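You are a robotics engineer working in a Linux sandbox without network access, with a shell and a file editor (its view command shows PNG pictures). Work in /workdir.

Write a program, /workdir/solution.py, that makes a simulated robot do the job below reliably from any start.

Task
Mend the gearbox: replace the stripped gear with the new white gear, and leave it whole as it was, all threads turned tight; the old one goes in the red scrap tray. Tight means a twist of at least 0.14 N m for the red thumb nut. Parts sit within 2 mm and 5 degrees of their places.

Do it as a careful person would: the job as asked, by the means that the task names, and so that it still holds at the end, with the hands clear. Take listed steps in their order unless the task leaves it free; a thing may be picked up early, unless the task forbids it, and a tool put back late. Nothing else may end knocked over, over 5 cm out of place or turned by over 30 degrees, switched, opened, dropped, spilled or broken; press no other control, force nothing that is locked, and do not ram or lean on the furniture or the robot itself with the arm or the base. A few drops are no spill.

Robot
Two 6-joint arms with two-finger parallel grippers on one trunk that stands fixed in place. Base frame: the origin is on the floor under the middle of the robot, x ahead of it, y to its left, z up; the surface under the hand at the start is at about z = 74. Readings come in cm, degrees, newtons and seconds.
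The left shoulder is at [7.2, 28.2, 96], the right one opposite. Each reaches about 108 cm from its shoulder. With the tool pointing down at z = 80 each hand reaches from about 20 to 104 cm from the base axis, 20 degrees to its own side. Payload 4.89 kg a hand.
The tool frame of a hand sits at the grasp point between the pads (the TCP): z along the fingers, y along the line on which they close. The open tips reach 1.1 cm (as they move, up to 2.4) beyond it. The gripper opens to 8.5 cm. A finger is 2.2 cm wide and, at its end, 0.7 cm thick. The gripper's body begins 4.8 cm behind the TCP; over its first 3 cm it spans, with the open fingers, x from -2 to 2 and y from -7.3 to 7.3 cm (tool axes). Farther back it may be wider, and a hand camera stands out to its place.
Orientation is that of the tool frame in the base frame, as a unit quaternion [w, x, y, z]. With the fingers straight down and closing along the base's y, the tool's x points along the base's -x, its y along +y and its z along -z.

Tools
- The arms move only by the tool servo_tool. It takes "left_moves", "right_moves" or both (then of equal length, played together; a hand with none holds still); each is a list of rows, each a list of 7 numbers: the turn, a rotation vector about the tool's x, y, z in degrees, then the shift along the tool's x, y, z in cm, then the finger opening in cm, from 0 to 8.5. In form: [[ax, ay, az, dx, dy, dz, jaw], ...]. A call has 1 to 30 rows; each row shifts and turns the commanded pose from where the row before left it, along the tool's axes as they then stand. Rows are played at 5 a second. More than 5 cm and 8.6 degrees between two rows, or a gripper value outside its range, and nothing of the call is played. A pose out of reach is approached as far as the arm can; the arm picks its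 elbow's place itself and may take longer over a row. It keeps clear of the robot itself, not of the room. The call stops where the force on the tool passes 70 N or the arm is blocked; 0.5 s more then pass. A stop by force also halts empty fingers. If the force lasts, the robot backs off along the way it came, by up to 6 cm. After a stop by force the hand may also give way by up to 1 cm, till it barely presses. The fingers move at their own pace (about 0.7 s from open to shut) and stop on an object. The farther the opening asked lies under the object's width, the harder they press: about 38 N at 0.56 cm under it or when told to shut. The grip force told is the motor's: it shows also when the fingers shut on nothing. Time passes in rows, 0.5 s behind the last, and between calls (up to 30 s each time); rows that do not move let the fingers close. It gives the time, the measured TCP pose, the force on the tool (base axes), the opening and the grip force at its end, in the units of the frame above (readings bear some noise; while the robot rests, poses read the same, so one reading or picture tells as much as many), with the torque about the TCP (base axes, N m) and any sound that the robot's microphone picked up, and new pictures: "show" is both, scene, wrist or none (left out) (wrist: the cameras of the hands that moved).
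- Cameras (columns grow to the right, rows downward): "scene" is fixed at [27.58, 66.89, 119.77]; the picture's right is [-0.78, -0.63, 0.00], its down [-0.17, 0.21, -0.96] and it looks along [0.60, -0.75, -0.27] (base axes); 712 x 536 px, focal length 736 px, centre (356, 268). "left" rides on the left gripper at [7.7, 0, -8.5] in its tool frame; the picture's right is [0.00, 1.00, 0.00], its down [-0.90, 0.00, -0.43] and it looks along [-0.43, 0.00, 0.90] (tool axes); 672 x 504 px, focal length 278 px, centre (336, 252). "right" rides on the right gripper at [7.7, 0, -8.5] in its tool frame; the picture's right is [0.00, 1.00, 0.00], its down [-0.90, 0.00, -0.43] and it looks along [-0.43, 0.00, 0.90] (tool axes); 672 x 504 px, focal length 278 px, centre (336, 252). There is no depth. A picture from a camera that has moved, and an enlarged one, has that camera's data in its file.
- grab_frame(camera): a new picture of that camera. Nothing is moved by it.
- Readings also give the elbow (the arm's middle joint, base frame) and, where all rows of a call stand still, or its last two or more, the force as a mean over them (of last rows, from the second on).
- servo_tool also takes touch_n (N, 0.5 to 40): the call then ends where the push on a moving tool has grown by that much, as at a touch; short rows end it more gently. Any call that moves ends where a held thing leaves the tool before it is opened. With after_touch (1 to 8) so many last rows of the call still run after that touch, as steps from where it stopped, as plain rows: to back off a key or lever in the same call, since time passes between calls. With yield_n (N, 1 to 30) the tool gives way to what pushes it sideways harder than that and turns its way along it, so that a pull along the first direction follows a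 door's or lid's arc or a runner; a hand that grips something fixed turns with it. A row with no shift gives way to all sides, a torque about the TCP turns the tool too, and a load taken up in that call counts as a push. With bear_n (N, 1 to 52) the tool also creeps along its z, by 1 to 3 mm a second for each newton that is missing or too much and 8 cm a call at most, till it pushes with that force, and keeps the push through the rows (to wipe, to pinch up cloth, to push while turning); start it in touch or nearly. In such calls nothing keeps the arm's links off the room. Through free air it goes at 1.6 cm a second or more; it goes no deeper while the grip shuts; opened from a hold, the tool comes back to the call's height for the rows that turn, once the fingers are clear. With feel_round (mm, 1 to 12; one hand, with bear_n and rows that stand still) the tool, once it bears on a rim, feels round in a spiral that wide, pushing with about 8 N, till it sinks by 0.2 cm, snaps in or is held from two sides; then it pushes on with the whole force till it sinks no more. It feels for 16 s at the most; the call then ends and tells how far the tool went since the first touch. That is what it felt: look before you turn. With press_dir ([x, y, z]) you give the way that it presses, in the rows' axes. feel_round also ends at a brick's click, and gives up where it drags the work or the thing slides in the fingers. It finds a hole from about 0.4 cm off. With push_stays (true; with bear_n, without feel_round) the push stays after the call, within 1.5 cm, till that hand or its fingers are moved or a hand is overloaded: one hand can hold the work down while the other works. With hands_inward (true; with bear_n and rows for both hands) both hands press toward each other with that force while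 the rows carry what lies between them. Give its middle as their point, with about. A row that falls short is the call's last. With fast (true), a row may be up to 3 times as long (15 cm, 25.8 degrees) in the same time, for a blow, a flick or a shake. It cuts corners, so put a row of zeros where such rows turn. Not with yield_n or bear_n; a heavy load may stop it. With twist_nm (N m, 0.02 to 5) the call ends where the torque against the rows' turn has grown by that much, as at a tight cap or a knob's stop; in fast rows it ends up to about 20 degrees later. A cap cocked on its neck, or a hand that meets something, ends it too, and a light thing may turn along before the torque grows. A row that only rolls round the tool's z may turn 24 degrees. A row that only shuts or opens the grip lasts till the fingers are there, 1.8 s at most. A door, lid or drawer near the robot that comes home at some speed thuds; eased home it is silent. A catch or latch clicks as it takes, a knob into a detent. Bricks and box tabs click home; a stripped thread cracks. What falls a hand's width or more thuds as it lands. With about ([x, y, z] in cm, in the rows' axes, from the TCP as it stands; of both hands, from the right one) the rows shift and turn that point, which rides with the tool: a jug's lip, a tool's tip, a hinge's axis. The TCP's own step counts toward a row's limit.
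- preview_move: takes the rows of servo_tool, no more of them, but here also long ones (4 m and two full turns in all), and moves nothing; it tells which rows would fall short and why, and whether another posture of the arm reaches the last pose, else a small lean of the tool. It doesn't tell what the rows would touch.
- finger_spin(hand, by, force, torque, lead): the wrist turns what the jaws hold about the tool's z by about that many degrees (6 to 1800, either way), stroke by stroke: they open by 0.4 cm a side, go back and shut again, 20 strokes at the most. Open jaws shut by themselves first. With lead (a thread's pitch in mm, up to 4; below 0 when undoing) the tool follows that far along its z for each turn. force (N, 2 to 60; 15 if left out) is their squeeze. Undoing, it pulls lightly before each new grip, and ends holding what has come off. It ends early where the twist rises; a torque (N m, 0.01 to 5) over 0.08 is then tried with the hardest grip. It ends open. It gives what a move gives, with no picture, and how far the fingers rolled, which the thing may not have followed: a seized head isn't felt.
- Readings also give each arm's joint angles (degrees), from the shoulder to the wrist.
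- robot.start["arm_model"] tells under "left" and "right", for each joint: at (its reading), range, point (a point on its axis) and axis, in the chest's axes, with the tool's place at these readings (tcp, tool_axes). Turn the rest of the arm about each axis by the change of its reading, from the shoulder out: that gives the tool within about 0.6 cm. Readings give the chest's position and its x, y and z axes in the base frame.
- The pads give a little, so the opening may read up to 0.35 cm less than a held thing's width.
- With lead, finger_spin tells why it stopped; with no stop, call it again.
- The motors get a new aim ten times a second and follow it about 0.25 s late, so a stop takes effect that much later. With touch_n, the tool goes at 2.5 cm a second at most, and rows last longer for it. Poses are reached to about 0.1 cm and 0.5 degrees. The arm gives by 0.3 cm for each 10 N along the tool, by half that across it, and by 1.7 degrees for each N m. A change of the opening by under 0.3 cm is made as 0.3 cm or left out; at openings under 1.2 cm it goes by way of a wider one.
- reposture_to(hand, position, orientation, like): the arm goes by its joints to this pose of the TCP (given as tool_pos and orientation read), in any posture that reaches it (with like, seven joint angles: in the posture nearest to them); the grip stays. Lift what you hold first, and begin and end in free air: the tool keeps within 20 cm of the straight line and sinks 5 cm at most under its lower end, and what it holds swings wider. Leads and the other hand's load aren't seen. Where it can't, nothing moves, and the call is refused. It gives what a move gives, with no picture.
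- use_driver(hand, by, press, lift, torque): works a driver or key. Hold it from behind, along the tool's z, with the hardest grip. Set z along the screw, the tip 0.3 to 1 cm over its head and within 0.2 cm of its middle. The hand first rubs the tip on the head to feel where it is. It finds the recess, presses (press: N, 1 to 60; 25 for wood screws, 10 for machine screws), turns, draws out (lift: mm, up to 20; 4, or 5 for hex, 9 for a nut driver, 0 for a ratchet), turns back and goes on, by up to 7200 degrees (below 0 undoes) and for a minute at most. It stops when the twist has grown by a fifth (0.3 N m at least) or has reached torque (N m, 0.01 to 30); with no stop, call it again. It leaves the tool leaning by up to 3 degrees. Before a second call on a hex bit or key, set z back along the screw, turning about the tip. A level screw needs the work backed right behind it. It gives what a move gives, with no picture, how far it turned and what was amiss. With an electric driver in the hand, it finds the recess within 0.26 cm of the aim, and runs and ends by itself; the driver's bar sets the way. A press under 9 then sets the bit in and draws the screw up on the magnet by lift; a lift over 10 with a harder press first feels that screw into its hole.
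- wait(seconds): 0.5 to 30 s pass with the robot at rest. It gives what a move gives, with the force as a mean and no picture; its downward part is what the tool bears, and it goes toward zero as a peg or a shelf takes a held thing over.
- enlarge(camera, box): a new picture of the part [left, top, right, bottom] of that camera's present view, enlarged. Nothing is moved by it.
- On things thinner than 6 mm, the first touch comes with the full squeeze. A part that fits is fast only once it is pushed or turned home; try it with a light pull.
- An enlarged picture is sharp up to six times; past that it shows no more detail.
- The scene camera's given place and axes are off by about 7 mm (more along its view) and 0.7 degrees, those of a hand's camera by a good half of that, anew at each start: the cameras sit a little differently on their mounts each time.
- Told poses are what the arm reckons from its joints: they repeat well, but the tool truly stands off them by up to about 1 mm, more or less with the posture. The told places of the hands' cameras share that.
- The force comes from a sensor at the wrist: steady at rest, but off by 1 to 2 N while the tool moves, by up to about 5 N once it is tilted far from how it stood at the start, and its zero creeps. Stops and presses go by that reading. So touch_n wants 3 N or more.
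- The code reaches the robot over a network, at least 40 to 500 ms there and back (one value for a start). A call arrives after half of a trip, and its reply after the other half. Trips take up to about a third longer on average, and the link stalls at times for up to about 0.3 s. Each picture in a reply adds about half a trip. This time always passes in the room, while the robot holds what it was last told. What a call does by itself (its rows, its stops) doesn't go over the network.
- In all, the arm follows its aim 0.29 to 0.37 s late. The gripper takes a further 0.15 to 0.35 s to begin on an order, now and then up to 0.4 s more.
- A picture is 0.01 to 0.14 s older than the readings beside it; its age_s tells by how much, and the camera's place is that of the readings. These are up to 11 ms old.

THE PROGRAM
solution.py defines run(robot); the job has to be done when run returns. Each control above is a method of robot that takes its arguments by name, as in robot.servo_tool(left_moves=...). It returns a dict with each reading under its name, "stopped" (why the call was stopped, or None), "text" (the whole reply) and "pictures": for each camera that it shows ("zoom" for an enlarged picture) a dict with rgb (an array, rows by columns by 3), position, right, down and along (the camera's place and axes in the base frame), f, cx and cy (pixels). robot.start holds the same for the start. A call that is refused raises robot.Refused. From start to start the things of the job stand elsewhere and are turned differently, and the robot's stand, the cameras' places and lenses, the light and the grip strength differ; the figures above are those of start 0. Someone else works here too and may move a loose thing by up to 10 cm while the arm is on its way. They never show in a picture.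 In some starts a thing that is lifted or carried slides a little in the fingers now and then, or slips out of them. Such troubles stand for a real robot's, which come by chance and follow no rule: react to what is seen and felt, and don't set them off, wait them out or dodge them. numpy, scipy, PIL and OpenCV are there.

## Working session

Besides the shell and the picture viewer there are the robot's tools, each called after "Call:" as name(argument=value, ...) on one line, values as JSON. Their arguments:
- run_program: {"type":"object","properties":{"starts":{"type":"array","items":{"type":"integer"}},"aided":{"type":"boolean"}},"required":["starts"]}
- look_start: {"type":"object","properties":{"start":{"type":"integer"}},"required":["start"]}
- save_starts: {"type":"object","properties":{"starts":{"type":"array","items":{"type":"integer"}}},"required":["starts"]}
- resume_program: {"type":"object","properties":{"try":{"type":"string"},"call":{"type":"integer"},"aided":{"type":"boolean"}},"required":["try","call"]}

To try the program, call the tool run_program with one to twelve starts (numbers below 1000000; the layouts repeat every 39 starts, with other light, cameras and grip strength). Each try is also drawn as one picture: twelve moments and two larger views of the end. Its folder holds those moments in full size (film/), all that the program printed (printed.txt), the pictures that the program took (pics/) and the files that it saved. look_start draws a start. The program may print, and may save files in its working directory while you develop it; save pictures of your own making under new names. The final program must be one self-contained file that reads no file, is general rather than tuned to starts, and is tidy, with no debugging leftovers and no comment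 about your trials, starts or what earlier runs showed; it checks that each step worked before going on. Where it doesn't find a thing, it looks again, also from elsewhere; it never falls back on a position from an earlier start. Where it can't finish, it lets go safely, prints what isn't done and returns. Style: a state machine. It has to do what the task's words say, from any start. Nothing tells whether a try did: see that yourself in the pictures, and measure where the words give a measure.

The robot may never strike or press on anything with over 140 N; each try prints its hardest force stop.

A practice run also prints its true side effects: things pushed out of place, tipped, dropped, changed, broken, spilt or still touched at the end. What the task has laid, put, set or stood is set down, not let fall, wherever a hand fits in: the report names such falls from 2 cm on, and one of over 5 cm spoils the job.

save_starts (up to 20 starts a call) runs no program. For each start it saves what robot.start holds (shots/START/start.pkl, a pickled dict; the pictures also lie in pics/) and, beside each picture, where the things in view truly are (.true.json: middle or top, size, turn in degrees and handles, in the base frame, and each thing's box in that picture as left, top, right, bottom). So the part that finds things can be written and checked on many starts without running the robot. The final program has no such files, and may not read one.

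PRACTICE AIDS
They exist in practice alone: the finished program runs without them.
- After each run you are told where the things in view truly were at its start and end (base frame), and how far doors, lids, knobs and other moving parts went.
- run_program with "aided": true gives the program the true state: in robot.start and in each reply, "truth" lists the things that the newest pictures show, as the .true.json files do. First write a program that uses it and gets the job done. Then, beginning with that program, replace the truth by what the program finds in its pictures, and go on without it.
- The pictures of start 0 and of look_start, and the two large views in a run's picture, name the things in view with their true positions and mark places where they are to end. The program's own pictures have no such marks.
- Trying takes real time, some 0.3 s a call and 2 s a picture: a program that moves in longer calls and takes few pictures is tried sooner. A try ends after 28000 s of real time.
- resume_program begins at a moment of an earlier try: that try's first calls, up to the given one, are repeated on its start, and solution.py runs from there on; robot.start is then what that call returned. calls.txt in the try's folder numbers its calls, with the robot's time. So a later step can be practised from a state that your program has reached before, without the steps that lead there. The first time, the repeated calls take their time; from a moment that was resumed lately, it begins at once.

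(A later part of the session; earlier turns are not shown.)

```bash
cd /workdir && cat src/c_job.py
```

```text
# ---------------------------------------------------------------- parts

PITCH, THREAD_LENGTH = 0.08, 0.5
LEAST_LEAN, MOST_LEAN = -40, 70  # how far a hand may lean close to the table: camera down, camera up

Grasp = collections.namedtuple("Grasp", "cost hand width")


class Thing:
    def __init__(self, name, shape):
        self.name, self.shape, self.pose = name, shape, None


class Part(Thing):
    """A part of the gearbox: its seat, the tip that it goes over, and how it is gripped."""

    def __init__(self, name, shape, x, z, tip_z, width, finger_z):
        super().__init__(name, shape)
        self.seat, self.tip_z, self.mounted = pose((x, 0, z)), tip_z, True
        self.width, self.finger_z = width, finger_z
        self.hand_yaw = 0 if x >= 0 else 180  # fingers across the box, camera over its middle
        self.thread = THREAD_LENGTH if shape is NUT else 0.0
        self.turns_on = self.thread / PITCH
        self.proper = self.from_above(0, 0)
        self.grasps = sorted(self.all_grasps(), key=lambda grasp: grasp.cost)

    def grasp_at(self, cost, tips, yaw, pitch, width, askew=0.0):
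        hand = pose(yaw=self.hand_yaw + yaw) @ pose(tips, turn=(0, pitch, 0)) @ pose((askew, 0, finger_reach(width)))
        return Grasp(cost + 20 * abs(askew), hand, width)

    def from_above(self, yaw, pitch, aside=0.0):
        tips = (aside, 0, self.finger_z + 1.1 * abs(np.sin(np.radians(pitch))))
        return self.grasp_at(1.5 * abs(pitch) + 11 * np.sqrt(abs(aside)), tips, yaw, pitch, self.width)

    def by_the_rim(self, yaw, pitch, depth=0.4, askew=0.0):
        """A grasp for a part that has tumbled; it is the better the nearer to upright it can bring it."""
        width, z, aside = {NUT: (self.width, 1.0, 0), COVER: (self.width, 0.3, 8.4)}.get(self.shape, (5.05, 0.4, 0))
        deep = depth - 0.3 * (self.shape is NUT)
        tips = (aside - 0.4 * np.sin(np.radians(pitch)), 0, z - deep * np.cos(np.radians(pitch)))
        tilt_left = abs(pitch - np.clip(pitch, LEAST_LEAN, MOST_LEAN))
        return self.grasp_at(50 + 0.6 * tilt_left + 0.1 * abs(pitch) - 10 * depth, tips, yaw, pitch, width, askew)

    def all_grasps(self):
        yaws, asides = (range(0, 360, 10), (0, -0.5, 0.5)) if self.shape.round else ((0, 180), range(-8, 9, 2))
        for yaw, pitch, aside in itertools.product(yaws, range(-20, 21, 10), asides):
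            yield self.from_above(yaw, pitch, aside)
        for yaw, pitch in itertools.product(yaws, range(-170 if self.shape.round else 10, 181, 10)):
            for depth, askew in ((0.4, 0), (0.15, 0), (0.3, -0.6), (0.3, 0.6)):
                yield self.by_the_rim(yaw, pitch, depth, askew)

    def well_held(self, grip, width):
        return width == self.width and tilt_of(grip) < 12 and np.hypot(*grip[:2, 3]) < 1.5


# ---------------------------------------------------------------- the job

TABLE_Z = 74.0
STROKE = 312.0
TIGHT, AIMED_TWIST, TWIST_NOISE = 0.14, 0.24, 0.08
HOVER = 5.0
ATTEMPTS = 12
LIKE_ENOUGH = 0.6  # the share of its outline that a thing has to show to be recognised

# Where a hand goes to look over the table: ahead, to its own side, above the table, and its yaw.
LOOKOUTS = [(62, 4, 32, 0), (74, 10, 32, 0), (64, 24, 30, 0), (48, 10, 30, 0), (80, 16, 24, -90), (70, 8, 32, 90),
            (90, 6, 20, 90), (90, 20, 20, 0)]
RESTING_PLACE = (42, 33, 34)
# The poses from which a camera sights a nut: yaw, lean, and the hand's place as seen from the nut.
SIGHTING_POSES = [(0, (0, 0, 0), (-2, 0, 17)), (0, (-22, -8, 0), (0, 0, 7)), (0, (22, -8, 0), (0, 0, 7)),
                  (-90, (0, 0, 0), (7, -7, 6)), (-120, (0, -20, 0), (0, 0, 7)),
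                  (120, (0, 0, 0), (0, 0, 6)), (90, (0, 0, 0), (7, 7, 6))]
# Shifts to try, in turn, when a bore lands beside its pin.
PROBES = [(0, 0)] * 2 + [(radius * np.cos(angle), radius * np.sin(angle)) for radius, count in ((0.13, 4), (0.24, 7))
                         for angle in np.linspace(0, 2 * np.pi, count, endpoint=False)]


class Job:
    """Each state is a method that does one step, checks it, and returns the next state."""

    def __init__(self, robot):
        self.arms = [Arm(robot, "right"), Arm(robot, "left")]
        self.box, self.tray = Thing("gearbox", bed_shape()), Thing("scrap tray", tray_shape())
        self.nuts = [Part(f"thumb nut at the {end} end", NUT, x, SEAT_Z["nut"], STUD_TIP_Z, 2.05, 0.3)
                     for end, x in (("motor", STUD_X), ("output", -STUD_X))]
        cover = Part("cover", COVER, 0, SEAT_Z["cover"], HUB_TOP_Z, 4.85, 0.35)
        yellow = Part("yellow gear", output_gear_shape(), SHAFT_X["output"], SEAT_Z["output"], SHAFT_TIP_Z, 1.35, 1.2)
        green, self.stripped, self.white = (
            Part(f"{name} gear", gear_shape(colour), SHAFT_X[shaft], SEAT_Z[shaft], SHAFT_TIP_Z, 2.05, 0.95)
            for name, colour, shaft in (("green", "green", "second"), ("stripped", "tan", "first"),
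                                        ("white", "grey", "first")))
        self.white.mounted = False
        self.parts = [*self.nuts, cover, yellow, green, self.stripped, self.white]
        self.agenda = [(part, "table") for part in (*self.nuts, cover, yellow, green)] + [(self.stripped, "tray")]
        self.agenda += [(part, "seat") for part in (self.white, green, yellow, cover, *self.nuts)]
        self.spots, self.clutter = np.zeros((0, 3)), np.zeros((0, 3))
        self.plan, self.failed_hands = None, []
        self.attempts, self.setbacks, self.ready = 0, 0, False

    def run(self):
        state = self.find_gearbox
        while state:
            try:
                state = state()
            except Trouble as trouble:
                print(f"{state.__name__}: {trouble}")
                state = self.recover(state)

    def recover(self, state):
        """The state to go on with after trouble in the given one."""
        if state in (self.finish, self.give_up):
            return None
        if self.plan and state in (self.approach, self.grasp):
            self.failed_hands.append(self.plan.hand)
        if not self.ready or not self.agenda:
            return self.retry(state)
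        return self.retry(self.park if self.arm.load and not self.part.mounted else self.locate)

    def retry(self, state):
        self.attempts += 1
        self.setbacks += 1
        return state if self.attempts < ATTEMPTS and self.setbacks < 5 * ATTEMPTS else self.give_up

    # What is known

    @property
    def part(self):
        return self.agenda[0][0]

    @property
    def destination(self):
        return self.agenda[0][1]

    @property
    def table_z(self):
        return TABLE_Z if self.box.pose is None else self.box.pose[2, 3] - BOARD_THICKNESS

    @property
    def clear_z(self):
        return self.table_z + BOARD_THICKNESS + HUB_TOP_Z + 1.0

    @property
    def front(self):
        """The way across the box that leads towards the robot."""
        return -np.sign(self.box.pose[0, 1]) * self.box.pose[:3, 1]

    def seat_of(self, part):
        return self.box.pose @ part.seat

    def seated(self, part, slack=0.0):
        offset = inverse(self.seat_of(part)) @ part.pose
        return part.mounted and offset[2, 3] < 0.2 + 1.4 * slack and tilt_of(offset) < 5

    def in_tray(self, part):
        return np.all(np.abs(apply(inverse(self.tray.pose) @ part.pose, part.shape.middle)) < (4, 3, 2.5))

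    def may_rest_at(self, thing, middles):
        """Which of the places are on or about the board, and no higher than what could bear the thing."""
        x, y, z = apply(inverse(self.box.pose), middles).T
        on_box = (np.abs(x) < 11) & (np.abs(y) < 5) & (thing is not self.tray)
        return (np.abs(x) < 40) & (np.abs(y) < 36) & (z > -1) & (z < np.where(on_box, 12, 3 + thing.shape.height))

    def assembly(self):
        shape = bed_shape()
        for part in self.parts:
            if part.mounted and not part.thread:
                shape.add(part.shape, part.seat[:3, 3])
        return shape

    def others(self, *things):
        """The shapes and poses of all known things but these."""
        return [(other.shape, self.arm.hand @ self.arm.grip if other is self.arm.load else other.pose)
                for other in (self.box, self.tray, *self.parts) if other not in things and other.pose is not None]

    def obstacles(self, thing):
        return np.vstack([apply(frame, shape.hull()) for shape, frame in self.others(thing)])

    # Planning

    def station(self, arm, ahead, aside, height, yaw=0):
        side = np.sign(arm.shoulder[1])
        return arm.within_reach(pose((ahead, side * aside, self.table_z + height), side * yaw))

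    def nearest_arm(self, frame):
        return min(self.arms, key=lambda arm: np.linalg.norm(arm.shoulder - frame[:3, 3]))

    def can_visit(self, arm, hand):
        """Whether the arm gets to the pose from above, with its wrist clear of the other arm."""
        across = -np.sign(arm.shoulder[1]) * apply(hand, UP * arm.hand_length)[1]
        return across < 20 and arm.reaches(shifted(hand, UP * max(0, self.clear_z + 3.7 - hand[2, 3])))

    def choose(self, arm, part, options):
        """Of grasps in the order of their cost, the best one that has room for the open hand, or None."""
        things, fixtures, best = self.obstacles(part), apply(self.box.pose, BOARD.points), None
        for cost, hand, width in options:
            if best and cost >= best.cost:
                break
            if not self.can_visit(arm, hand):
                continue
            body, back = hand_and_camera_shape(width + SLACK), inverse(hand)
            corners = apply(inverse(self.box.pose) @ hand, np.vstack([body.corners(), hand_shape(width).corners()]))
            room = (BOARD.distance(corners) > 0.03) * 5 * body.distance(apply(back, fixtures))
            for way_out in (0, HOVER / 2, HOVER):
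                room = room and min(room, body.distance(apply(back, things) - UP * way_out))
            cost += 30 * max(0.0, 0.7 - room) + abs(wrap(yaw_of(hand) - yaw_of(arm.aim))) / 60
            cost += 25 * sum(not differ(hand, failed, 1.5, 25) for failed in self.failed_hands)
            if room > 0.1 and (not best or cost < best.cost):
                best = Grasp(cost, hand, width)
        return best

    def plan_grasp(self, arm, part):
        if part.mounted:
            hand = pose(part.pose[:3, 3], yaw_of(self.box.pose)) @ part.proper.hand
            return part.proper._replace(hand=hand) if self.can_visit(arm, hand) else None
        options = (grasp._replace(hand=part.pose @ grasp.hand) for grasp in part.grasps)
        return self.choose(arm, part, (grasp for grasp in options if tilt_of(grasp.hand) < 3 - LEAST_LEAN))

    def plan_parking(self, arm, part, grip):
        """A free spot, and the hand's pose that sets a part in such a grip down there as upright as it can."""
        tumbled = tilt_of(arm.grip) > 25
        lean = MOST_LEAN if tilt_of(grip) > 165 else np.clip(-pitch_of(grip), LEAST_LEAN, MOST_LEAN)
        things, clutter = (cKDTree(points[:, :2]) for points in (self.obstacles(part), self.clutter))
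        wish = self.seat_of(part)[:3, 3] + (24 if part.shape is COVER else 14) * self.front
        underside, middle = arm.underside(grip), apply(grip, part.shape.middle)
        spots = sorted(self.spots, key=lambda spot: np.linalg.norm(spot - wish))
        for margin, spot in itertools.product((4.5, 2.6, 1.0) if tumbled else (2.6, 1.0), spots):
            if tumbled:
                hands = [pose(yaw=arm.heading(pose(spot)) + by) @ pose(turn=(0, lean, 0)) for by in (0, 35, -35)]
            else:
                hands = [arm.holding(pose(yaw=yaw_of(self.box.pose) + by)) for by in (0, 180)]
            for hand in hands:
                hand = shifted(hand, spot - [*apply(hand, middle)[:2], apply(hand, underside)[:, 2].min()])
                footprint = apply(hand, underside)[::5, :2]
                if (min(things.query(footprint)[0].min() - 0.6, clutter.query(footprint)[0].min()) > margin
                        and (tumbled or all(self.can_visit(either, pose(spot)) for either in self.arms))
                        and self.choose(arm, part, [Grasp(0, shifted(hand, UP * 0.2), arm.width)])):
                    return spot, hand
        self.note_free_table()
        raise Trouble(f"there is no free place for the {part.name}")

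    def plan_scrapping(self, arm):
        """The hand's pose for setting the stripped gear into the tray; it leans only if it has to."""
        floor = apply(self.tray.pose, UP * TRAY_FLOOR)
        inwards = unit((arm.shoulder - floor) * [1, 1, 0])
        options = []
        for by, lean in ((0, 0), (0.7, 0), (0.7, 6), (0.7, 12), (0.7, 18), (0.7, 26)):
            place = floor + by * inwards + UP * self.stripped.shape.radius * np.sin(np.radians(lean))
            frame = pose(place, turn=lean * np.cross(UP, inwards)) @ pose(yaw=yaw_of(self.tray.pose))
            options += [Grasp(by + lean, arm.holding(frame @ pose(yaw=yaw)), arm.width) for yaw in range(0, 360, 30)]
        best = self.choose(arm, self.stripped, options)
        if not best:
            raise Trouble("the scrap tray is out of reach")
        return best.hand

    def can_deliver(self, arm, grip, width):
        if self.destination == "table":
            return True
        if not self.part.well_held(grip, width):
            return False
        if self.destination == "tray":
            return arm is self.nearest_arm(self.tray.pose)
        return self.can_visit(arm, self.seat_of(self.part) @ inverse(self.squared(grip)))

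    def squared(self, grip):
        """The same grip, with the part counted as turned to face the hand as it does in the box."""
        off, period = yaw_of(grip) + self.part.hand_yaw, self.part.shape.period
        return grip @ pose(yaw=-period * round(off / period) if period else -off)

    # Moving

    def use(self, arm):
        """Work with this arm from now on; the other one makes room."""
        for other in self.arms:
            if other is not arm:
                self.rest(other)
        self.arm = arm

    def rest(self, arm):
        place = self.station(arm, *RESTING_PLACE)
        if np.linalg.norm((arm.aim - place)[:3, 3]) > 1:
            arm.travel(place, self.clear_z, WIDE_OPEN)

    def travel(self, goal, jaw=WIDE_OPEN):
        self.arm.travel(goal, self.clear_z, SHUT if self.arm.load else jaw)

    def descend(self, hand, jaw):
        self.arm.move(hand @ pose(UP * 3), jaw)
        if self.arm.move(hand, step=0.4, touch_n=6) and self.arm.hand[2, 3] > hand[2, 3] + 0.25:
            self.arm.move(hand @ pose(UP * HOVER), step=1.5)
            raise Trouble(f"the hand touched something on its way to the {self.part.name}")

    def set_down(self, hand):
        """Lower the load till it touches, and let go if that is about at the given pose of the hand."""
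        self.arm.move(shifted(hand, UP * 0.5), step=0.4, touch_n=5)
        touched = self.arm.move(shifted(hand, UP * -1.5), step=0.12, touch_n=4)
< truncated lines 298-444 >
...      self.move_box(pose(frame[:3, 3] - UP * SEAT_Z["cover"], yaw_of(frame)))
                    return self.calibrate
        raise Trouble("the gearbox was not found")

    def calibrate(self):
        """Each hand sights the nut on its side from all round, to learn how its camera sits."""
        for arm in self.arms:
            self.use(arm)
            nut = min(self.nuts, key=lambda nut: np.linalg.norm(nut.pose[:3, 3] - arm.shoulder))
            top, sightings = apply(nut.pose, UP * NUT.height), []
            for yaw, lean, place in SIGHTING_POSES:
                self.travel(arm.within_reach(pose(top, turn=lean) @ pose(yaw=yaw) @ pose(place)))
                doubt = 0.5 if len(sightings) < 5 else 0.2
                view = arm.view(top, NUT.radius + 4 * doubt)
                frame, score = fit(view, NUT, pose(top - UP * NUT.height), [doubt, doubt, doubt, 1, 1, 10])
                if score > 0.5:
                    sightings.append((arm.hand, view.told, apply(inverse(view.camera) @ frame, UP * NUT.height)))
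                    top = arm.calibrate(sightings, top)
            if len(sightings) < len(SIGHTING_POSES) - 1:
                raise Trouble(f"the {arm.side} camera did not get enough sightings of the {nut.name}")
            self.move_box(shifted(self.box.pose, top - apply(nut.pose, UP * NUT.height)))
            if not self.locate_box(nut):
                raise Trouble("the gearbox was not recognised")
        return self.survey_table

    def survey_table(self):
        self.note_free_table()
        self.find(self.tray)
        self.find(self.white)
        self.ready, self.attempts = True, 0
        return self.approach

    # States: taking a part

    def locate(self):
        """Look for a part that is not where, or not as, it was believed to be."""
        if self.arm.load:
            self.let_go()
        if not (self.part.mounted and self.confirm(self.part)):
            self.part.mounted = False
            self.find(self.part)
        return self.approach

    def approach(self):
        """Hover over the part and see that it still lies as the hand means to take it."""
        def cost(arm):
            grasp = plans[arm]
            direct = self.can_deliver(arm, inverse(grasp.hand) @ part.pose, grasp.width)
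            return grasp.cost - 20 * direct - 0.5 * min(arm.spare_reach(grasp.hand), 20) - 1.5 * (arm is self.arm)

        part, self.plan = self.part, None
        for _ in range(5):
            plans = {arm: grasp for arm in self.arms if (grasp := self.plan_grasp(arm, part))}
            if not plans:
                return self.next_part if self.destination == "tray" and self.in_tray(part) else self.drag
            self.use(min(plans, key=cost))
            meant = self.plan = plans[self.arm]
            self.travel(meant.hand @ pose(UP * (HOVER - 1 if part.mounted else HOVER)), meant.width + SLACK)
            if not self.still_there(part):
                raise Trouble(f"the {part.name} was not seen where it had been")
            if self.destination == "seat" and self.seated(part, part.thread):
                return self.check
            self.plan = self.plan_grasp(self.arm, part)
            if self.plan and not differ(self.plan.hand, meant.hand, 1.0, 16):
                return self.unscrew if part.thread and part.mounted else self.grasp
        raise Trouble(f"the {part.name} could not be approached")

    def drag(self):
        """Press the shut fingers on a part that is hemmed in, and draw it away from what is around it."""
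        part, arm = self.part, self.nearest_arm(self.part.pose)
        middle, hull = apply(part.pose, part.shape.middle), apply(part.pose, part.shape.hull())
        away = (middle - self.obstacles(part)) * [1, 1, 0]
        away = unit((away / np.linalg.norm(away, axis=1, keepdims=True) ** 4).sum(0))
        place = [*(middle + 0.35 * min(part.shape.radius, 2.4) * away)[:2], hull[:, 2].max() + finger_reach(SHUT)]
        plan = self.choose(arm, part, [Grasp(0, pose(place, yaw), SHUT) for yaw in range(0, 360, 15)])
        if part.mounted or not plan:
            raise Trouble(f"no hand can get at the {part.name}")
        self.use(arm)
        self.travel(shifted(plan.hand, UP), SHUT)
        if arm.move(shifted(plan.hand, UP * -3), step=0.2, touch_n=5):
            arm.play([(shifted(arm.aim, by * away), SHUT) for by in np.linspace(0, 3, 20)], bear_n=6)
            part.pose = shifted(part.pose, 3 * away)
        arm.move(arm.aim @ pose(UP * HOVER), step=1.5)
        return self.retry(self.locate)

    def grasp(self):
        self.descend(self.plan.hand, self.plan.width + SLACK)
        self.arm.take(self.part, self.plan.width)
        return self.lift

    def wound(self, nut, roll):
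        """The pose for gripping a nut on its stud with the wrist rolled by so much."""
        hand = pose(nut.pose[:3, 3]) @ nut.proper.hand
        return hand @ pose(yaw=roll - self.arm.wrist_roll(hand))

    def unscrew(self):
        """Undo a nut stroke by stroke, and pull lightly at the last one to feel that it is off."""
        arm, nut = self.arm, self.part
        start, loose, rise = self.wound(nut, -STROKE / 2), nut.width + SLACK, UP * PITCH * STROKE / 360
        self.descend(start, loose)
        idle_force = arm.force[2]
        while nut.turns_on + 0.3 > STROKE / 360:
            end = start @ pose(yaw=STROKE)
            higher = shifted(end, rise)
            arm.take(nut, nut.width)
            arm.play(arm.rolling(start, STROKE, SHUT) + arm.pause(end, SHUT, 1) + arm.pause(end, loose, 1)
                     + arm.pause(higher, loose, 1) + arm.rolling(higher, -STROKE, loose))
            arm.load, start, nut.pose = None, shifted(start, rise), shifted(nut.pose, rise)
            nut.turns_on = max(0.0, nut.turns_on - STROKE / 360)
        arm.take(nut, nut.width)
        pulled = start @ pose(UP * 0.12)
        tested = pulled @ pose(UP * 0.3, STROKE)
        arm.play([(pulled, SHUT)] + arm.rolling(pulled, STROKE, SHUT) + arm.pause(tested, SHUT, 6))
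        nut.turns_on = 0.0
        if arm.force[2] < idle_force - 1.5:
            arm.move(start @ pose(UP * 0.05, STROKE), step=0.15)
            raise Trouble(f"the {nut.name} still holds on its thread")
        return self.lift

    def lift(self):
        """Draw the part out gently, so that nothing comes along with it."""
        arm, part, start = self.arm, self.part, self.arm.aim
        way = self.box.pose[2, 3] + part.tip_z + 0.6 - part.pose[2, 3] if part.mounted else 2.0
        goal = start @ pose(UP * way)
        for _ in range(3):
            if not arm.move(goal, step=0.3, touch_n=4.5):
                part.mounted = False
                arm.move(arm.raised(goal, self.clear_z), step=2.5)
                return self.carry
        arm.move(start, step=0.2, touch_n=8)
        arm.release()
        raise Trouble(f"the {part.name} is stuck")

    # States: putting a part

    def carry(self):
        """Deliver the part, or set it on the table for a better grip or for the other hand."""
        arm = self.arm
        if not self.measure_grip() or self.destination == "table" or not self.can_deliver(arm, arm.grip, arm.width):
            return self.park
        return self.scrap if self.destination == "tray" else self.insert

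    def park(self):
        if self.part.shape is COVER and tilt_of(self.arm.grip) > MOST_LEAN:
            return self.turn_over
        for _ in range(2):
            grip = self.arm.grip
            spot, hand = self.plan_parking(self.arm, self.part, grip)
            self.travel(shifted(hand, UP * 3))
            self.measure_grip()
            if not self.part.shape.differs(grip, self.arm.grip, 0.3, 4):
                break
        self.spots = self.spots[np.linalg.norm(self.spots - spot, axis=1) > 1.5]
        self.set_down(hand)
        return self.check

    def turn_over(self):
        """Stand the cover on its far end and lower it flat, while it pivots between the fingers."""
        arm, cover = self.arm, self.part
        end = np.sign(inverse(arm.grip)[0, 3])
        yaw, hinge = 90 - 90 * end, pose((-end * COVER_HALF_LENGTH, 0, 0))
        flat_grip = inverse(cover.by_the_rim(yaw, 0).hand)
        flat = self.plan_parking(arm, cover, flat_grip)[1] @ flat_grip
        shares = np.linspace(1, 0, 50)
        tilts, leans = shares * (-pitch_of(arm.grip) % 360 - MOST_LEAN), np.minimum(1.6 * shares, 1) * MOST_LEAN
        arc = [flat @ hinge @ pose(turn=(0, -end * tilt, 0)) @ inverse(hinge) @ cover.by_the_rim(yaw, tilt + lean).hand
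               for tilt, lean in zip(tilts, leans)]
        self.travel(shifted(arc[0], UP * 2))
        if not arm.move(shifted(arc[0], UP * -2), step=0.15, touch_n=5):
            raise Trouble("the cover's end did not meet the table")
        off = (arm.aim - arc[0])[:3, 3]
        arm.play([(shifted(hand, share * off + (1 - share) * 0.5 * UP), SHUT) for hand, share in zip(arc, shares)])
        arm.grip = flat_grip
        self.set_down(arc[-1])
        return self.check

    def scrap(self):
        for _ in range(4):
            hand, believed = self.plan_scrapping(self.arm), self.tray.pose
            self.travel(shifted(hand, UP * 4))
            if not self.confirm(self.tray):
                self.find(self.tray)
                return self.retry(self.carry)
            if not self.tray.shape.differs(self.tray.pose, believed, 0.7, 10):
                break
        self.set_down(hand)
        return self.check

    def insert(self):
        """Lower the part over its pin; feel for the bore and for a gap between the teeth."""
        arm, part = self.arm, self.part
        over = arm.raised(arm.holding(self.seat_of(part)), self.clear_z)
        self.travel(shifted(over, 5 * self.front))
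        if not self.locate_box(part) or not self.measure_grip():
            raise Trouble(f"the {part.name} and the gearbox were not both recognised")
        rest = self.seat_of(part) @ pose(UP * part.thread)
        entry = self.box.pose[2, 3] + part.tip_z - rest[2, 3]
        arm.move(arm.holding(rest @ pose(UP * (self.clear_z - rest[2, 3]))))
        gap, yaw, probes = entry + 0.4, 0.0, list(PROBES)
        shift = probes.pop(0)
        while probes and yaw < 40 and tilt_of(arm.grip) < 20:
            arm.move(arm.holding(rest @ pose((*shift, gap + 0.3), yaw)), step=1)
            before = np.inf
            while 0.2 < gap < before - 0.12:
                arm.move(arm.holding(rest @ pose((*shift, -0.12), yaw)), step=0.2, touch_n=6)
                before, gap = gap, (inverse(rest) @ arm.hand @ arm.grip)[2, 3]
            if gap <= 0.2:
                part.mounted = True
                self.let_go()
                return self.check
            self.measure_grip()
            gap = (inverse(rest) @ arm.hand @ arm.grip)[2, 3]
            if gap > entry - 0.4 or part.shape is COVER:
                shift = probes.pop(0)
            else:
                yaw += 4.0
        arm.move(arm.raised(arm.aim, self.clear_z), step=0.3)
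        raise Trouble(f"the {part.name} did not go home")

    def check(self):
        """See where the part has come to lie; take it again if that is not where it belongs."""
        part = self.part
        if not self.still_there(part):
            self.locate()
        if self.destination == "tray" and self.in_tray(part):
            return self.next_part
        if self.destination == "table" and part.pose[2, 3] < self.table_z + 1 and tilt_of(part.pose) < 25:
            return self.next_part
        if self.destination == "seat" and self.seated(part, part.thread):
            return self.tighten if part.thread else self.next_part
        return self.retry(self.approach)

    def tighten(self):
        """Run the nut down stroke by stroke till it is snug, turn it tight, and see that it is down."""
        arm, nut = self.arm, self.part
        start, loose, twist = self.wound(nut, STROKE / 2), nut.width + SLACK, 0.0
        home = self.seat_of(nut) @ nut.proper.hand
        self.descend(start, loose)
        for _ in range(12):
            pushed, idle = start @ pose(UP * -0.12), arm.twist
            arm.take(nut, nut.width)
            pace = 24 if nut.turns_on + 1.5 < nut.thread / PITCH else 12
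            snug = arm.play([(pushed, SHUT)] + arm.rolling(pushed, -STROKE, SHUT, pace), twist_nm=0.12)
            snug = snug or arm.twist - idle > TIGHT
            nut.turns_on += (STROKE / 2 - arm.wrist_roll(arm.aim)) / 360
            start = shifted(start, UP * max(home[2, 3] - start[2, 3], -PITCH * STROKE / 360))
            arm.release()
            arm.move(start, loose)
            if snug and (twist := self.torque_up(nut, start)) > TIGHT + 0.04:
                break
        arm.move(home @ pose(UP * (HOVER - 1)), step=1.5)
        nut.pose = self.seat_of(nut)
        if twist <= TIGHT + 0.04 or not self.still_there(nut) or not self.seated(nut):
            nut.turns_on = 0.0
            self.agenda.insert(0, (nut, "table"))
            raise Trouble(f"the {nut.name} did not go down tight on the cover")
        print(f"The {nut.name} is tight at {twist:.2f} N m.")
        return self.next_part

    def torque_up(self, nut, start):
        """Turn a snug nut on in small steps up to the twist aimed at; returns the most that it bore."""
        arm = self.arm
        idle, twists, most = arm.mean_twist(6), [0.0], 0.0
        arm.take(nut, nut.width)
        while most < AIMED_TWIST and len(twists) < 15:
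            arm.move(arm.aim @ pose(yaw=-6))
            twists.append(arm.twist - idle)
            most = max(most, np.mean(twists[-2:]), twists[-1] - TWIST_NOISE)
        arm.release()
        arm.move(start)
        return most

    # States: ending

    def next_part(self):
        self.agenda.pop(0)
        self.attempts, self.failed_hands = 0, []
        return self.approach if self.agenda else self.inspect

    def inspect(self):
        """See that the stripped gear still lies in the tray."""
        arm, hand = next(self.lookouts(self.tray))
        self.use(arm)
        self.travel(hand)
        for thing in (self.tray, self.stripped):
            if not self.confirm(thing):
                self.find(thing)
        if self.in_tray(self.stripped):
            return self.finish
        self.agenda.append((self.stripped, "tray"))
        return self.retry(self.approach)

    def finish(self):
        for arm in self.arms:
            self.rest(arm)
        print("The gearbox is mended, and the stripped gear lies in the scrap tray.")

    def give_up(self):
        steps = [f"the {part.name} to the {place}" for part, place in self.agenda] or ["the last look at the tray"]
        print(f"Not done: {'; '.join(steps)}.")
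        if self.arm.load and self.part.mounted:
            self.let_go()
        elif self.arm.load:
            self.park()
        for arm in self.arms:
            self.rest(arm)


def run(robot):
    Job(robot).run()
```

```bash
cd /workdir && sed -n 292,450p src/c_job.py
```

```text
            raise Trouble(f"the hand touched something on its way to the {self.part.name}")

    def set_down(self, hand):
        """Lower the load till it touches, and let go if that is about at the given pose of the hand."""
        self.arm.move(shifted(hand, UP * 0.5), step=0.4, touch_n=5)
        touched = self.arm.move(shifted(hand, UP * -1.5), step=0.12, touch_n=4)
        if not touched or self.arm.hand[2, 3] > hand[2, 3] + 0.7 + 0.2 * self.attempts:
            raise Trouble(f"no free surface was felt for the {self.part.name}")
        self.let_go()

    def let_go(self):
        self.part.pose = self.arm.hand @ self.arm.grip
        self.arm.release()
        self.arm.move(self.arm.aim @ pose(UP * HOVER), step=1.5)

    # Looking

    def note(self, thing, view, frame, score):
        """Believe a fit if it is good enough; returns whether it was."""
        shape = thing.shape
        if score < LIKE_ENOUGH or view.share_in_sight(shape, frame) < 0.3 or view.colour_share(shape, frame) < 0.6:
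            return False
        if thing in (self.stripped, self.white) and view.looks_worn(frame) != (thing is self.stripped):
            return False
        thing.pose = self.grounded(view, shape, self.levelled(view, frame, score) if thing is self.tray else frame)
        if thing in self.parts:
            offset = inverse(self.seat_of(thing)) @ frame
            thing.mounted = np.hypot(*offset[:2, 3]) < 0.4 and -0.5 < offset[2, 3] < 1.2 and tilt_of(offset) < 15
        return True

    def grounded(self, view, shape, frame):
        """The pose, drawn towards the camera as far as it was sunk into the table or the board."""
        x, y, z = apply(inverse(self.box.pose) @ frame, shape.points).T
        on_board = (np.abs(x) < 35.5) & (np.abs(y + 7) < 15.5)
        ray = view.camera[:3, 3] - frame[:3, 3]
        return shifted(frame, ray / ray[2] * max(0.0, *(np.where(on_board, 0, -BOARD_THICKNESS) - z)))

    def levelled(self, view, frame, score):
        """The tray's pose as standing flat on the table or the board, unless that fits clearly worse."""
        places = (view.on_plane(view.project(frame[None, :3, 3]), self.table_z + z)[0] for z in (0, BOARD_THICKNESS))
        fits = [fit(view, self.tray.shape, pose(place, yaw_of(frame)), [0.5, 0.5, 0, 0, 0, 2]) for place in places]
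        return max((frame, score - 0.08), *fits, key=lambda result: result[1])[0]

    def confirm(self, thing):
        """Whether a close look shows the thing much as it is believed to lie; renews its pose."""
        shape = thing.shape
        view = self.arm.view(apply(thing.pose, shape.middle), shape.radius + 0.9, self.others(thing))
        spread = [0.25, 0.25, 0.25, 4, 4, {0: 0, 30: 10}.get(shape.period, 2)]
        return self.note(thing, view, *fit_near_or_far(view, shape, thing.pose, spread))

    def recognise(self, thing, guess):
        """Whether a close look shows the thing, lying any way up, near a guess; renews its pose."""
        def allowed(middles):
            return (view.apart(middles, middle) < 0.8 + 0.2 * shape.radius) & self.may_rest_at(thing, middles)

        shape, middle = thing.shape, apply(guess, thing.shape.middle)
        view = self.arm.view(middle, shape.radius + 1.4, self.others(thing))
        options = search(view, shape, self.table_z + np.arange(0.8, 12.5, 1.4), allowed)
        options = distinct(options, 12, lambda one, other: shape.differs(one, other, 2.0, 25))
        frame, score = identify(view, shape, [guess, *options])
        return (allowed(apply(frame, [shape.middle]))[0] and view.tells(shape, frame)
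                and view.weakest_share(shape, frame) > LIKE_ENOUGH and self.note(thing, view, frame, score))

    def look_around(self, thing):
        """Look for a thing in all that the camera sees."""
        def allowed(middles):
            return np.all([self.may_rest_at(thing, middles), *(view.apart(middles, twin) > 1.5 for twin in twins)], 0)

        view = self.arm.view(blockers=self.others(thing))
        twins = [apply(frame, shape.middle) for shape, frame in self.others(thing)
                 if shape.radius == thing.shape.radius]
        options = search(view, thing.shape, self.table_z + np.array([1.0, 2.6, 7.5, 10.5]), allowed)
        options = distinct(options, 3, lambda one, other: view.apart(one[:3, 3], other[:3, 3]) > 2.5)
        return any(self.recognise(thing, guess) for guess in options)

    def lookouts(self, thing):
        """Arms and poses to look from: first over the thing's last known place, then all over the table."""
        arms = [self.arm] + [arm for arm in self.arms if arm is not self.arm and not self.arm.load]
        if thing.pose is not None:
            arm = self.arm if self.arm.load else self.nearest_arm(thing.pose)
            for yaw in np.roll((0, 110, -110), self.attempts // 2):
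                yield arm, arm.within_reach(pose((*thing.pose[:2, 3], self.table_z + 20), yaw) @ pose((3, 0, 0)))
        for lookout, arm in itertools.product(LOOKOUTS, arms):
            yield arm, self.station(arm, *lookout)

    def find(self, thing):
        if self.attempts < 2 and self.look_around(thing):
            return
        for arm, hand in self.lookouts(thing):
            self.use(arm)
            self.travel(hand)
            if self.look_around(thing):
                return
        raise Trouble(f"the {thing.name} was not found")

    def still_there(self, part):
        if part.mounted:
            self.locate_box(part)
        return (not part.mounted and self.recognise(part, part.pose)) or self.confirm(part)

    def locate_box(self, near):
        """Renew the pose of the box, which stands loose, from a look at it around a part's seat."""
        shape = self.assembly()
        blockers = self.others(self.box, *(part for part in self.parts if part.mounted and not part.thread))
        for doubt in (0.15, 0.8):
            view = self.arm.view(self.seat_of(near)[:3, 3] - 3 * self.arm.hand[:3, 0], 7 + 3 * doubt, blockers)
            frame, score = fit(view, shape, self.box.pose, [doubt, doubt, 0.1, 0, 0, 4 * doubt])
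            if score > 0.5:
                self.move_box(frame)
                return True
        return False

    def move_box(self, frame):
        for part in self.parts:
            if part.mounted:
                part.pose = frame @ (part.seat if part.pose is None else inverse(self.box.pose) @ part.pose)
        self.box.pose = frame

    def measure_grip(self):
        """See how the part sits in the fingers; returns whether it was recognised there."""
        arm, shape = self.arm, self.part.shape
        guess = arm.hand @ arm.grip
        view = arm.view(apply(guess, shape.middle), shape.radius + 1.0, self.others(self.part))
        spread = [0.2, 0.07, 0.2, 1, 6, {0: 1, 30: 10}.get(shape.period, 1.5)]
        frame, score = fit_near_or_far(view, shape, guess, spread, arm.hand[:3, :3])
        arm.grip = self.squared(inverse(arm.hand) @ frame if score > 0.5 else arm.grip)
        self.part.pose = arm.hand @ arm.grip
        return score > 0.5

    def note_free_table(self):
        """Note the places in sight in front of the box, and all edges, as of things that lie there."""
        self.travel(self.arm.within_reach(pose(self.box.pose[:3, 3] + 14 * self.front + UP * 30)))
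        view = self.arm.view(blockers=self.others())
        foot = self.box.pose[:3, 3] - UP * BOARD_THICKNESS
        spots = np.array([foot + out * self.front + along * self.box.pose[:3, 0]
                          for out in range(13, 28) for along in range(-28, 29)])
        edges = view.on_plane(view.edges[view.edge_strengths > 0.09], self.table_z)
        self.spots, self.clutter = spots[view.shows(spots)], edges[view.shows(edges)]

    # States: getting ready

    def find_gearbox(self):
        shape = closed_box_shape()
        self.use(self.arms[self.attempts % 2])
        for lookout in LOOKOUTS:
            self.travel(self.station(self.arm, *lookout))
            z = self.table_z + BOARD_THICKNESS + SEAT_Z["cover"] + shape.middle[2]
            options = search(self.arm.view(), shape, [z], lambda middles: np.abs(middles[:, 1]) < 45)
            for guess in distinct(options, 3, lambda one, other: shape.differs(one, other, 3.0, 90)):
                view = self.arm.view(guess[:3, 3], shape.radius)
                frame, score = fit(view, shape, guess, [0.4, 0.4, 0.6, 0.5, 0.5, 2])
                if score > 0.5 and view.colour_share(shape, frame) > 0.9:
                    self.move_box(pose(frame[:3, 3] - UP * SEAT_Z["cover"], yaw_of(frame)))
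                    return self.calibrate
        raise Trouble("the gearbox was not found")

    def calibrate(self):
        """Each hand sights the nut on its side from all round, to learn how its camera sits."""
        for arm in self.arms:
```

```bash
cd /workdir && cat src/b_arm.py && cat dev/harness.py
```

```text
# ---------------------------------------------------------------- arms

TOOL_TO_HAND = pose(turn=(0, 180, 0))
WIDE_OPEN, SHUT = 8.5, 0.0
SLACK = 1.0  # how much wider than a part the fingers open


class Trouble(Exception):
    """A step did not work out; the job may look again and retry it."""


class Arm:
    """One arm with its gripper and its camera. All poses are those of the hand's frame."""

    def __init__(self, robot, side):
        self.robot, self.side = robot, side
        self.load, self.grip, self.width = None, np.eye(4), 0.0  # the held part, its pose in the hand, its width
        self._read(robot.start)
        self.aim, self.jaw = self.hand, min(self.opening, WIDE_OPEN)

        self.lens = robot.start["pictures"][side]
        self.mount = inverse(self.hand) @ told_camera(self.lens)
        self.mount_error, self.camera_shift = np.eye(4), np.zeros(3)

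        model = robot.start["arm_model"][side]
        joints, axes = np.array(model["point"]), np.array(model["axis"])
        self.shoulder = joints[0] + robot.start["chest position"]
        self.span = np.linalg.norm(np.cross(joints[[3, 4]] - joints[[1, 3]], axes[1]), axis=1).sum()
        self.side_offset = (joints[6] - joints[0]) @ axes[1]
        self.wrist_link = abs((joints[6] - joints[4]) @ axes[5])
        self.hand_length = abs((joints[5] - model["tcp"]) @ axes[6])

    def _read(self, reply):
        w, x, y, z = reply[f"{self.side}_orientation"]
        turn = Rotation.from_quat([x, y, z, w]).as_rotvec(degrees=True)
        self.hand = pose(reply[f"{self.side}_tool_pos"], turn=turn) @ TOOL_TO_HAND
        self.opening = reply[f"{self.side}_opening"]
        self.force = np.array(reply.get(f"{self.side}_mean force", reply[f"{self.side}_wrist_force"]))
        self.twist = reply[f"{self.side}_wrist_torque"][2]

    # Reach

    def _posture(self, hand):
        """The arm's heading at a pose, and how far upper arm and forearm have to stretch."""
        wrist = apply(hand, UP * self.hand_length) - self.shoulder
        sine = np.clip(self.side_offset / np.hypot(*wrist[:2]), -1, 1)
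        heading = np.arctan2(wrist[1], wrist[0]) - np.arcsin(sine)
        across = np.array([-np.sin(heading), np.cos(heading), 0])
        stretch = wrist - self.side_offset * across - self.wrist_link * unit(np.cross(across, hand[:3, 2]))
        return np.degrees(heading), np.linalg.norm(stretch)

    def spare_reach(self, hand):
        return self.span - 0.2 - self._posture(hand)[1]

    def heading(self, hand):
        return self._posture(hand)[0]

    def wrist_roll(self, hand):
        return wrap(yaw_of(hand) - self.heading(hand))

    def reaches(self, hand):
        return self.spare_reach(hand) > 0 and abs(self.wrist_roll(hand)) < 168 - tilt_of(hand) / 4

    def within_reach(self, hand):
        """The pose, drawn towards the shoulder as far as it takes to reach it with ease."""
        inwards = unit((self.shoulder - hand[:3, 3]) * [1, 1, 0])
        options = [shifted(hand, by * inwards) for by in range(40)]
        return next((option for option in options if self.spare_reach(option) > 1), options[-1])

    # Moving

    def play(self, waypoints, **guard):
        """Go through (pose, jaw) pairs, one row each. Returns whether the guard ended the move."""
        for first in range(0, len(waypoints), 30):
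            rows, start, aim = [], self.aim, self.aim
            for goal, jaw in waypoints[first:first + 30]:
                step = TOOL_TO_HAND @ inverse(aim) @ goal @ TOOL_TO_HAND
                rows.append(np.round([*turn_of(step), *step[:3, 3], jaw], 4).tolist())
                aim = goal
            try:
                reply = self.robot.servo_tool(**{f"{self.side}_moves": rows}, **guard)
            except self.robot.Refused as refusal:
                raise Trouble(f"a move was refused: {refusal}") from refusal
            self._read(reply)
            self.jaw, stop = jaw, reply["stopped"] or ""
            self._reckon_aim(aim, not stop and np.linalg.norm((aim - start)[:2, 3]) > 2)
            if self.load and jaw == SHUT and ("left the tool" in stop or not self.feels_width()):
                part, self.load = self.load, None
                part.pose = self.hand @ self.grip
                raise Trouble(f"the {part.name} left the fingers")
            if stop:
                if not guard or "asked" not in stop:
                    raise Trouble(stop)
                return True
        return False

    def _reckon_aim(self, aim, moved_freely):
        """Rows add up on the commanded pose, which is not told: keep its estimate near the readings."""
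        trust = 0.7 if moved_freely else 1.0
        shift = np.clip(trust * (aim - self.hand)[:3, 3], -0.09, 0.09)
        turn = np.clip(trust * turn_of(inverse(self.hand) @ aim), -0.45, 0.45)
        self.aim = shifted(self.hand, shift) @ pose(turn=turn)

    def pause(self, at, jaw, rows=2):
        return [(at, jaw)] * rows

    def rolling(self, start, by, jaw, step=24):
        count = int(np.ceil(abs(by) / step))
        return [(start @ pose(yaw=by * k / count), jaw) for k in range(1, count + 1)]

    def move(self, goal, jaw=None, step=4.5, **guard):
        """Go straight to a pose, turning the way that the wrist allows."""
        jaw = self.jaw if jaw is None else jaw
        ends = []
        for frame in (self.aim, goal):
            yaw = self.heading(frame) + self.wrist_roll(frame)
            ends.append(np.r_[frame[:3, 3], turn_of(frame @ pose(yaw=-yaw)), yaw])
        way = ends[1] - ends[0]
        count = int(max(np.linalg.norm(way[:3]) / step, np.linalg.norm(way[3:6]) / 4)) + 1
        ahead = way[6] - np.clip(way[6], -6 * count, 6 * count)
        ends[0][6] += ahead
        waypoints = self.rolling(self.aim, ahead, jaw, step=20)
        waypoints += [(pose(at[:3], turn=at[3:6]) @ pose(yaw=at[6]), jaw) for at in np.linspace(*ends, count + 1)[1:]]
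        stopped = self.play(waypoints + self.pause(goal, jaw), **guard)
        if not stopped and np.linalg.norm((self.hand - goal)[:3, 3]) > 0.7:
            raise Trouble(f"the {self.side} hand fell short of its goal")
        return stopped

    def travel(self, goal, clear_z, jaw=None):
        """Rise till fingers and load are above clear_z, go across, and come down to a pose."""
        swinging = tilt_of(self.aim) + tilt_of(goal) > 30
        start, end = (self.raised(frame, clear_z, swinging) for frame in (self.aim, goal))
        if start[2, 3] > self.aim[2, 3] + 0.3:
            self.move(start, step=3)
        self.move(end, jaw)
        if end[2, 3] > goal[2, 3]:
            self.move(goal, step=3)

    def underside(self, grip):
        """Points of the fingers and of the load in such a grip, in the hand's frame."""
        points = hand_shape(self.opening).corners()
        points = points[points[:, 2] < 0]
        return np.vstack([points, apply(grip, self.load.shape.hull())]) if self.load else points

    def raised(self, hand, clear_z, swinging=False):
        points = self.underside(self.grip)
        lowest = hand[2, 3] - np.linalg.norm(points, axis=1).max() if swinging else apply(hand, points)[:, 2].min()
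        return shifted(hand, UP * max(0.0, clear_z - lowest))

    # Holding

    def feels_width(self):
        return -0.45 < self.opening - self.width < 0.35

    def take(self, part, width):
        self.width = width
        self.play(self.pause(self.aim, SHUT, 3))
        if not self.feels_width():
            self.release()
            raise Trouble(f"the fingers did not close on the {part.name}")
        self.load, self.grip = part, inverse(self.hand) @ part.pose

    def release(self):
        self.load = None
        self.play(self.pause(self.aim, self.width + SLACK, 1))

    def holding(self, frame):
        """The hand's pose that puts its load at a pose."""
        return frame @ inverse(self.grip)

    def mean_twist(self, readings=4):
        twists = [self.twist]
        while len(twists) < readings:
            self._read(self.robot.wait(seconds=0.5))
            twists.append(self.twist)
        return np.mean(twists)

    # Seeing

    def view(self, middle=None, radius=0.0, blockers=()):
        """A picture of all that the camera sees, or an enlarged one of a ball."""
        if middle is None:
            picture = self.robot.grab_frame(camera=self.side)["pictures"][self.side]
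        else:
            local = apply(inverse(self.hand @ self.mount @ self.mount_error), middle)
            scale, size = self.lens["f"] / max(local[2], 1.0), np.array(self.lens["rgb"].shape[1::-1])
            half = np.rint(size * np.clip(scale * radius / size[1], 1 / 12, 1 / 2))
            centre = np.rint(local[:2] * scale + [self.lens["cx"], self.lens["cy"]]).clip(half, size - half)
            box = [int(edge) for edge in (*(centre - half), *(centre + half))]
            picture = self.robot.enlarge(camera=self.side, box=box)["pictures"]["zoom"]
        camera = shifted(told_camera(picture), self.camera_shift) @ self.mount_error
        return View(picture, camera, [(hand_shape(self.opening), self.hand), *blockers])

    def calibrate(self, sightings, guess):
        """Find how the camera truly sits from sightings of one point; returns that point.

        A sighting is the hand's pose, the camera's told pose and the point in the camera's frame.
        """
        def misses(unknown):
            error, point = pose(unknown[:3], turn=unknown[3:6]), guess + unknown[6:]
            rows = [unknown[:6] / 0.5, unknown[6:] / 2]
            for _, told, seen in sightings:
                miss, ray = apply(inverse(told @ error), point) - seen, unit(seen)
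                rows += [np.cross(miss, ray) / 0.02, [miss @ ray / 0.2]]
            return np.concatenate(rows)

        best = least_squares(misses, np.zeros(9), loss="soft_l1", f_scale=2).x
        self.mount_error = pose(best[:3], turn=best[3:6])
        lever = np.vstack([np.c_[-np.eye(3), hand[:3, :3]] for hand, _, _ in sightings] + [0.3 * np.eye(3, 6)])
        apart = np.concatenate([(told - hand)[:3, 3] for hand, told, _ in sightings] + [np.zeros(3)])
        self.camera_shift = np.linalg.lstsq(lever, apart, rcond=None)[0][:3]
        return guess + best[6:] + self.camera_shift


# ======== development harness
import builtins as _b, pickle as _pk, traceback as _tb, time as _time
np.set_printoptions(precision=2, suppress=True, linewidth=200)
_D = dict(n=0, clock=0.0, fit=0, truth=[])
def _log(*a):
    with open('log.txt', 'a') as f: _b.print(*a, file=f)
def print(*a):
    _log('PRINT', *a); _b.print(f"[{_D['n']}]", *a)
def _d(fr): return f"{fr[:3,3].round(2).tolist()} y{yaw_of(fr):.1f} a{np.degrees(fr[:2,2]).round(1).tolist()}" + (' FLIP' if fr[2,2] < 0 else '')
class _R:
    def __init__(s, r): s._r = r; s.start = r.start; s.Refused = r.Refused
    def __getattr__(s, name):
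        def call(**kw):
            rep = getattr(s._r, name)(**kw); _D['n'] += 1; _D['clock'] = rep.get('clock', _D['clock'])
            if rep.get('truth'): _D['truth'] = rep['truth']
            if name == 'servo_tool':
                k = 'left' if 'left_moves' in kw else 'right'; w, x, y, z = rep[k + '_orientation']
                H = pose(rep[k + '_tool_pos'], turn=Rotation.from_quat([x, y, z, w]).as_rotvec(degrees=True)) @ TOOL_TO_HAND
                extra = {a: b for a, b in rep.items() if not a.startswith(('left', 'right', 'chest', 'stopped')) and a not in ('text', 'pictures', 'truth', 'clock', 'arm_model')}
                _log(f"  {_D['n']} {rep['clock']} {k[0]} n{len(kw[k + '_moves'])}", *[f'{a}={b}' for a, b in kw.items() if 'moves' not in a], _d(H), 'F', rep.get(k + '_mean force', rep[k + '_wrist_force']), 'Tz', rep[k + '_wrist_torque'][2], 'o', rep[k + '_opening'], rep[k + '_grasp_force'], (rep['stopped'] or '')[:75], extra or '')
            return rep
        return call
_fit = fit
_identify = identify
def identify(view, shape, guesses):
    _D['quiet'] = True; fr, sc = _identify(view, shape, guesses); _D['quiet'] = False
    return _keep(view, shape, guesses[0], None, (), fr, sc)
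def fit(view, shape, guess, spread, *a, **k):
    fr, sc = _fit(view, shape, guess, spread, *a, **k)
    return (fr, sc) if _D.get('quiet') else _keep(view, shape, guess, spread, a, fr, sc)
def _keep(view, shape, guess, spread, a, fr, sc):
    _D['fit'] += 1
    name = f"f{_D['fit']:03d}"
    im = view.rgb.copy(); p, t = view.outline(shape, fr)
    if len(p):
        for q, w in zip(view.project(apply(fr, p)), view.match(fr, p, t, 1)[2]):
            cv2.circle(im, (int(q[0]*16), int(q[1]*16)), 18, (0,255,255) if w > 0.5 else (255,0,255), -1, cv2.LINE_AA, 4)
    cv2.putText(im, f'{name} {sc:.2f}', (5, 22), 0, 0.7, (255, 255, 255), 2)
    cv2.imwrite(name + '.jpg', im[..., ::-1])
    _pk.dump(dict(png=cv2.imencode('.png', view.rgb)[1], told=view.told, camera=view.camera, f=view.focal, c=view.centre + 0.5, blockers=[(vars(s), f) for s, f in view.blockers], shape=vars(shape), guess=guess, spread=spread, a=a, result=fr, score=sc, truth=_D['truth']), open(name + '.pkl', 'wb'))
    mid = apply(fr, shape.middle); T = [t for t in _D['truth'] if 'centre' in t and 'yaw' in t]
    t = min(T, key=lambda t: np.linalg.norm(mid - t['centre'])) if T else None
    _log(f"    {name} r{shape.radius} s{sc:.2f} v{view.share_in_sight(shape, fr):.2f} c{view.colour_share(shape, fr) if shape.spots else 1:.2f}", _d(fr), 'moved', (fr - guess)[:3, 3].round(2).tolist(), *(['true', t['name'][:8], (t['centre'] - mid).round(2).tolist(), t['yaw'], t.get('tilt')] if t else []))
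    return fr, sc
def _save(j, name):
    things = [j.box, j.tray, *j.parts]
    plain = lambda o, skip: {k: v for k, v in vars(o).items() if k not in skip and isinstance(v, (np.ndarray, np.generic, int, float, bool, type(None)))}
    _pk.dump(dict(name=name, things=[plain(t, ('seat', 'width', 'finger_z', 'tip_z')) for t in things], arms=[plain(a, ('load',)) for a in j.arms], loads=[things.index(a.load) if a.load else None for a in j.arms],
                  job=plain(j, ()), plan=j.plan and tuple(j.plan), arm=j.arms.index(j.arm), agenda=[(things.index(p), d) for p, d in j.agenda]), open(f"s{_D['n']:04d}_{name}.pkl", 'wb'))
def _trace(cls, name):
    f = getattr(cls, name)
    def g(self, *a, **k):
        _log(f"== {name} {self.agenda[0][0].name + ' ' + self.agenda[0][1] if self.agenda else ''} [{_D['n']}] t={_D['clock']}")
        if name not in ('find', 'measure_grip', 'torque_up'): _save(self, name); _D['state'] = name; _D['job'] = self
        if name == 'grasp': _log('    plan', round(self.plan.cost), self.plan.width, _d(self.plan.hand))
        out = f(self, *a, **k)
        if name == 'measure_grip': _log('    grip', _d(self.arm.grip))
        if name == 'calibrate':
            for arm in self.arms: _log('    cal', arm.side, arm.mount_error[:3, 3], turn_of(arm.mount_error), arm.camera_shift)
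        return out
    g.__name__ = name; setattr(cls, name, g)
for _n in 'find_gearbox calibrate survey_table approach grasp unscrew lift carry park scrap insert check tighten torque_up finish give_up find measure_grip inspect turn_over locate drag'.split():
    if hasattr(Job, _n): _trace(Job, _n)
_mt = Arm.mean_twist
def _mean_twist(self, *a, **k):
    v = _mt(self, *a, **k); _log(f'    twist {v:.3f}'); return v
Arm.mean_twist = _mean_twist
def run(robot):
    t0 = _time.time()
    try: Job(_R(robot)).run()
    except Exception: _log(_tb.format_exc()); _b.print(_tb.format_exc()[-700:])
    _b.print('calls', _D['n'], 'sim', _D['clock'], 'real', round(_time.time() - t0))
```

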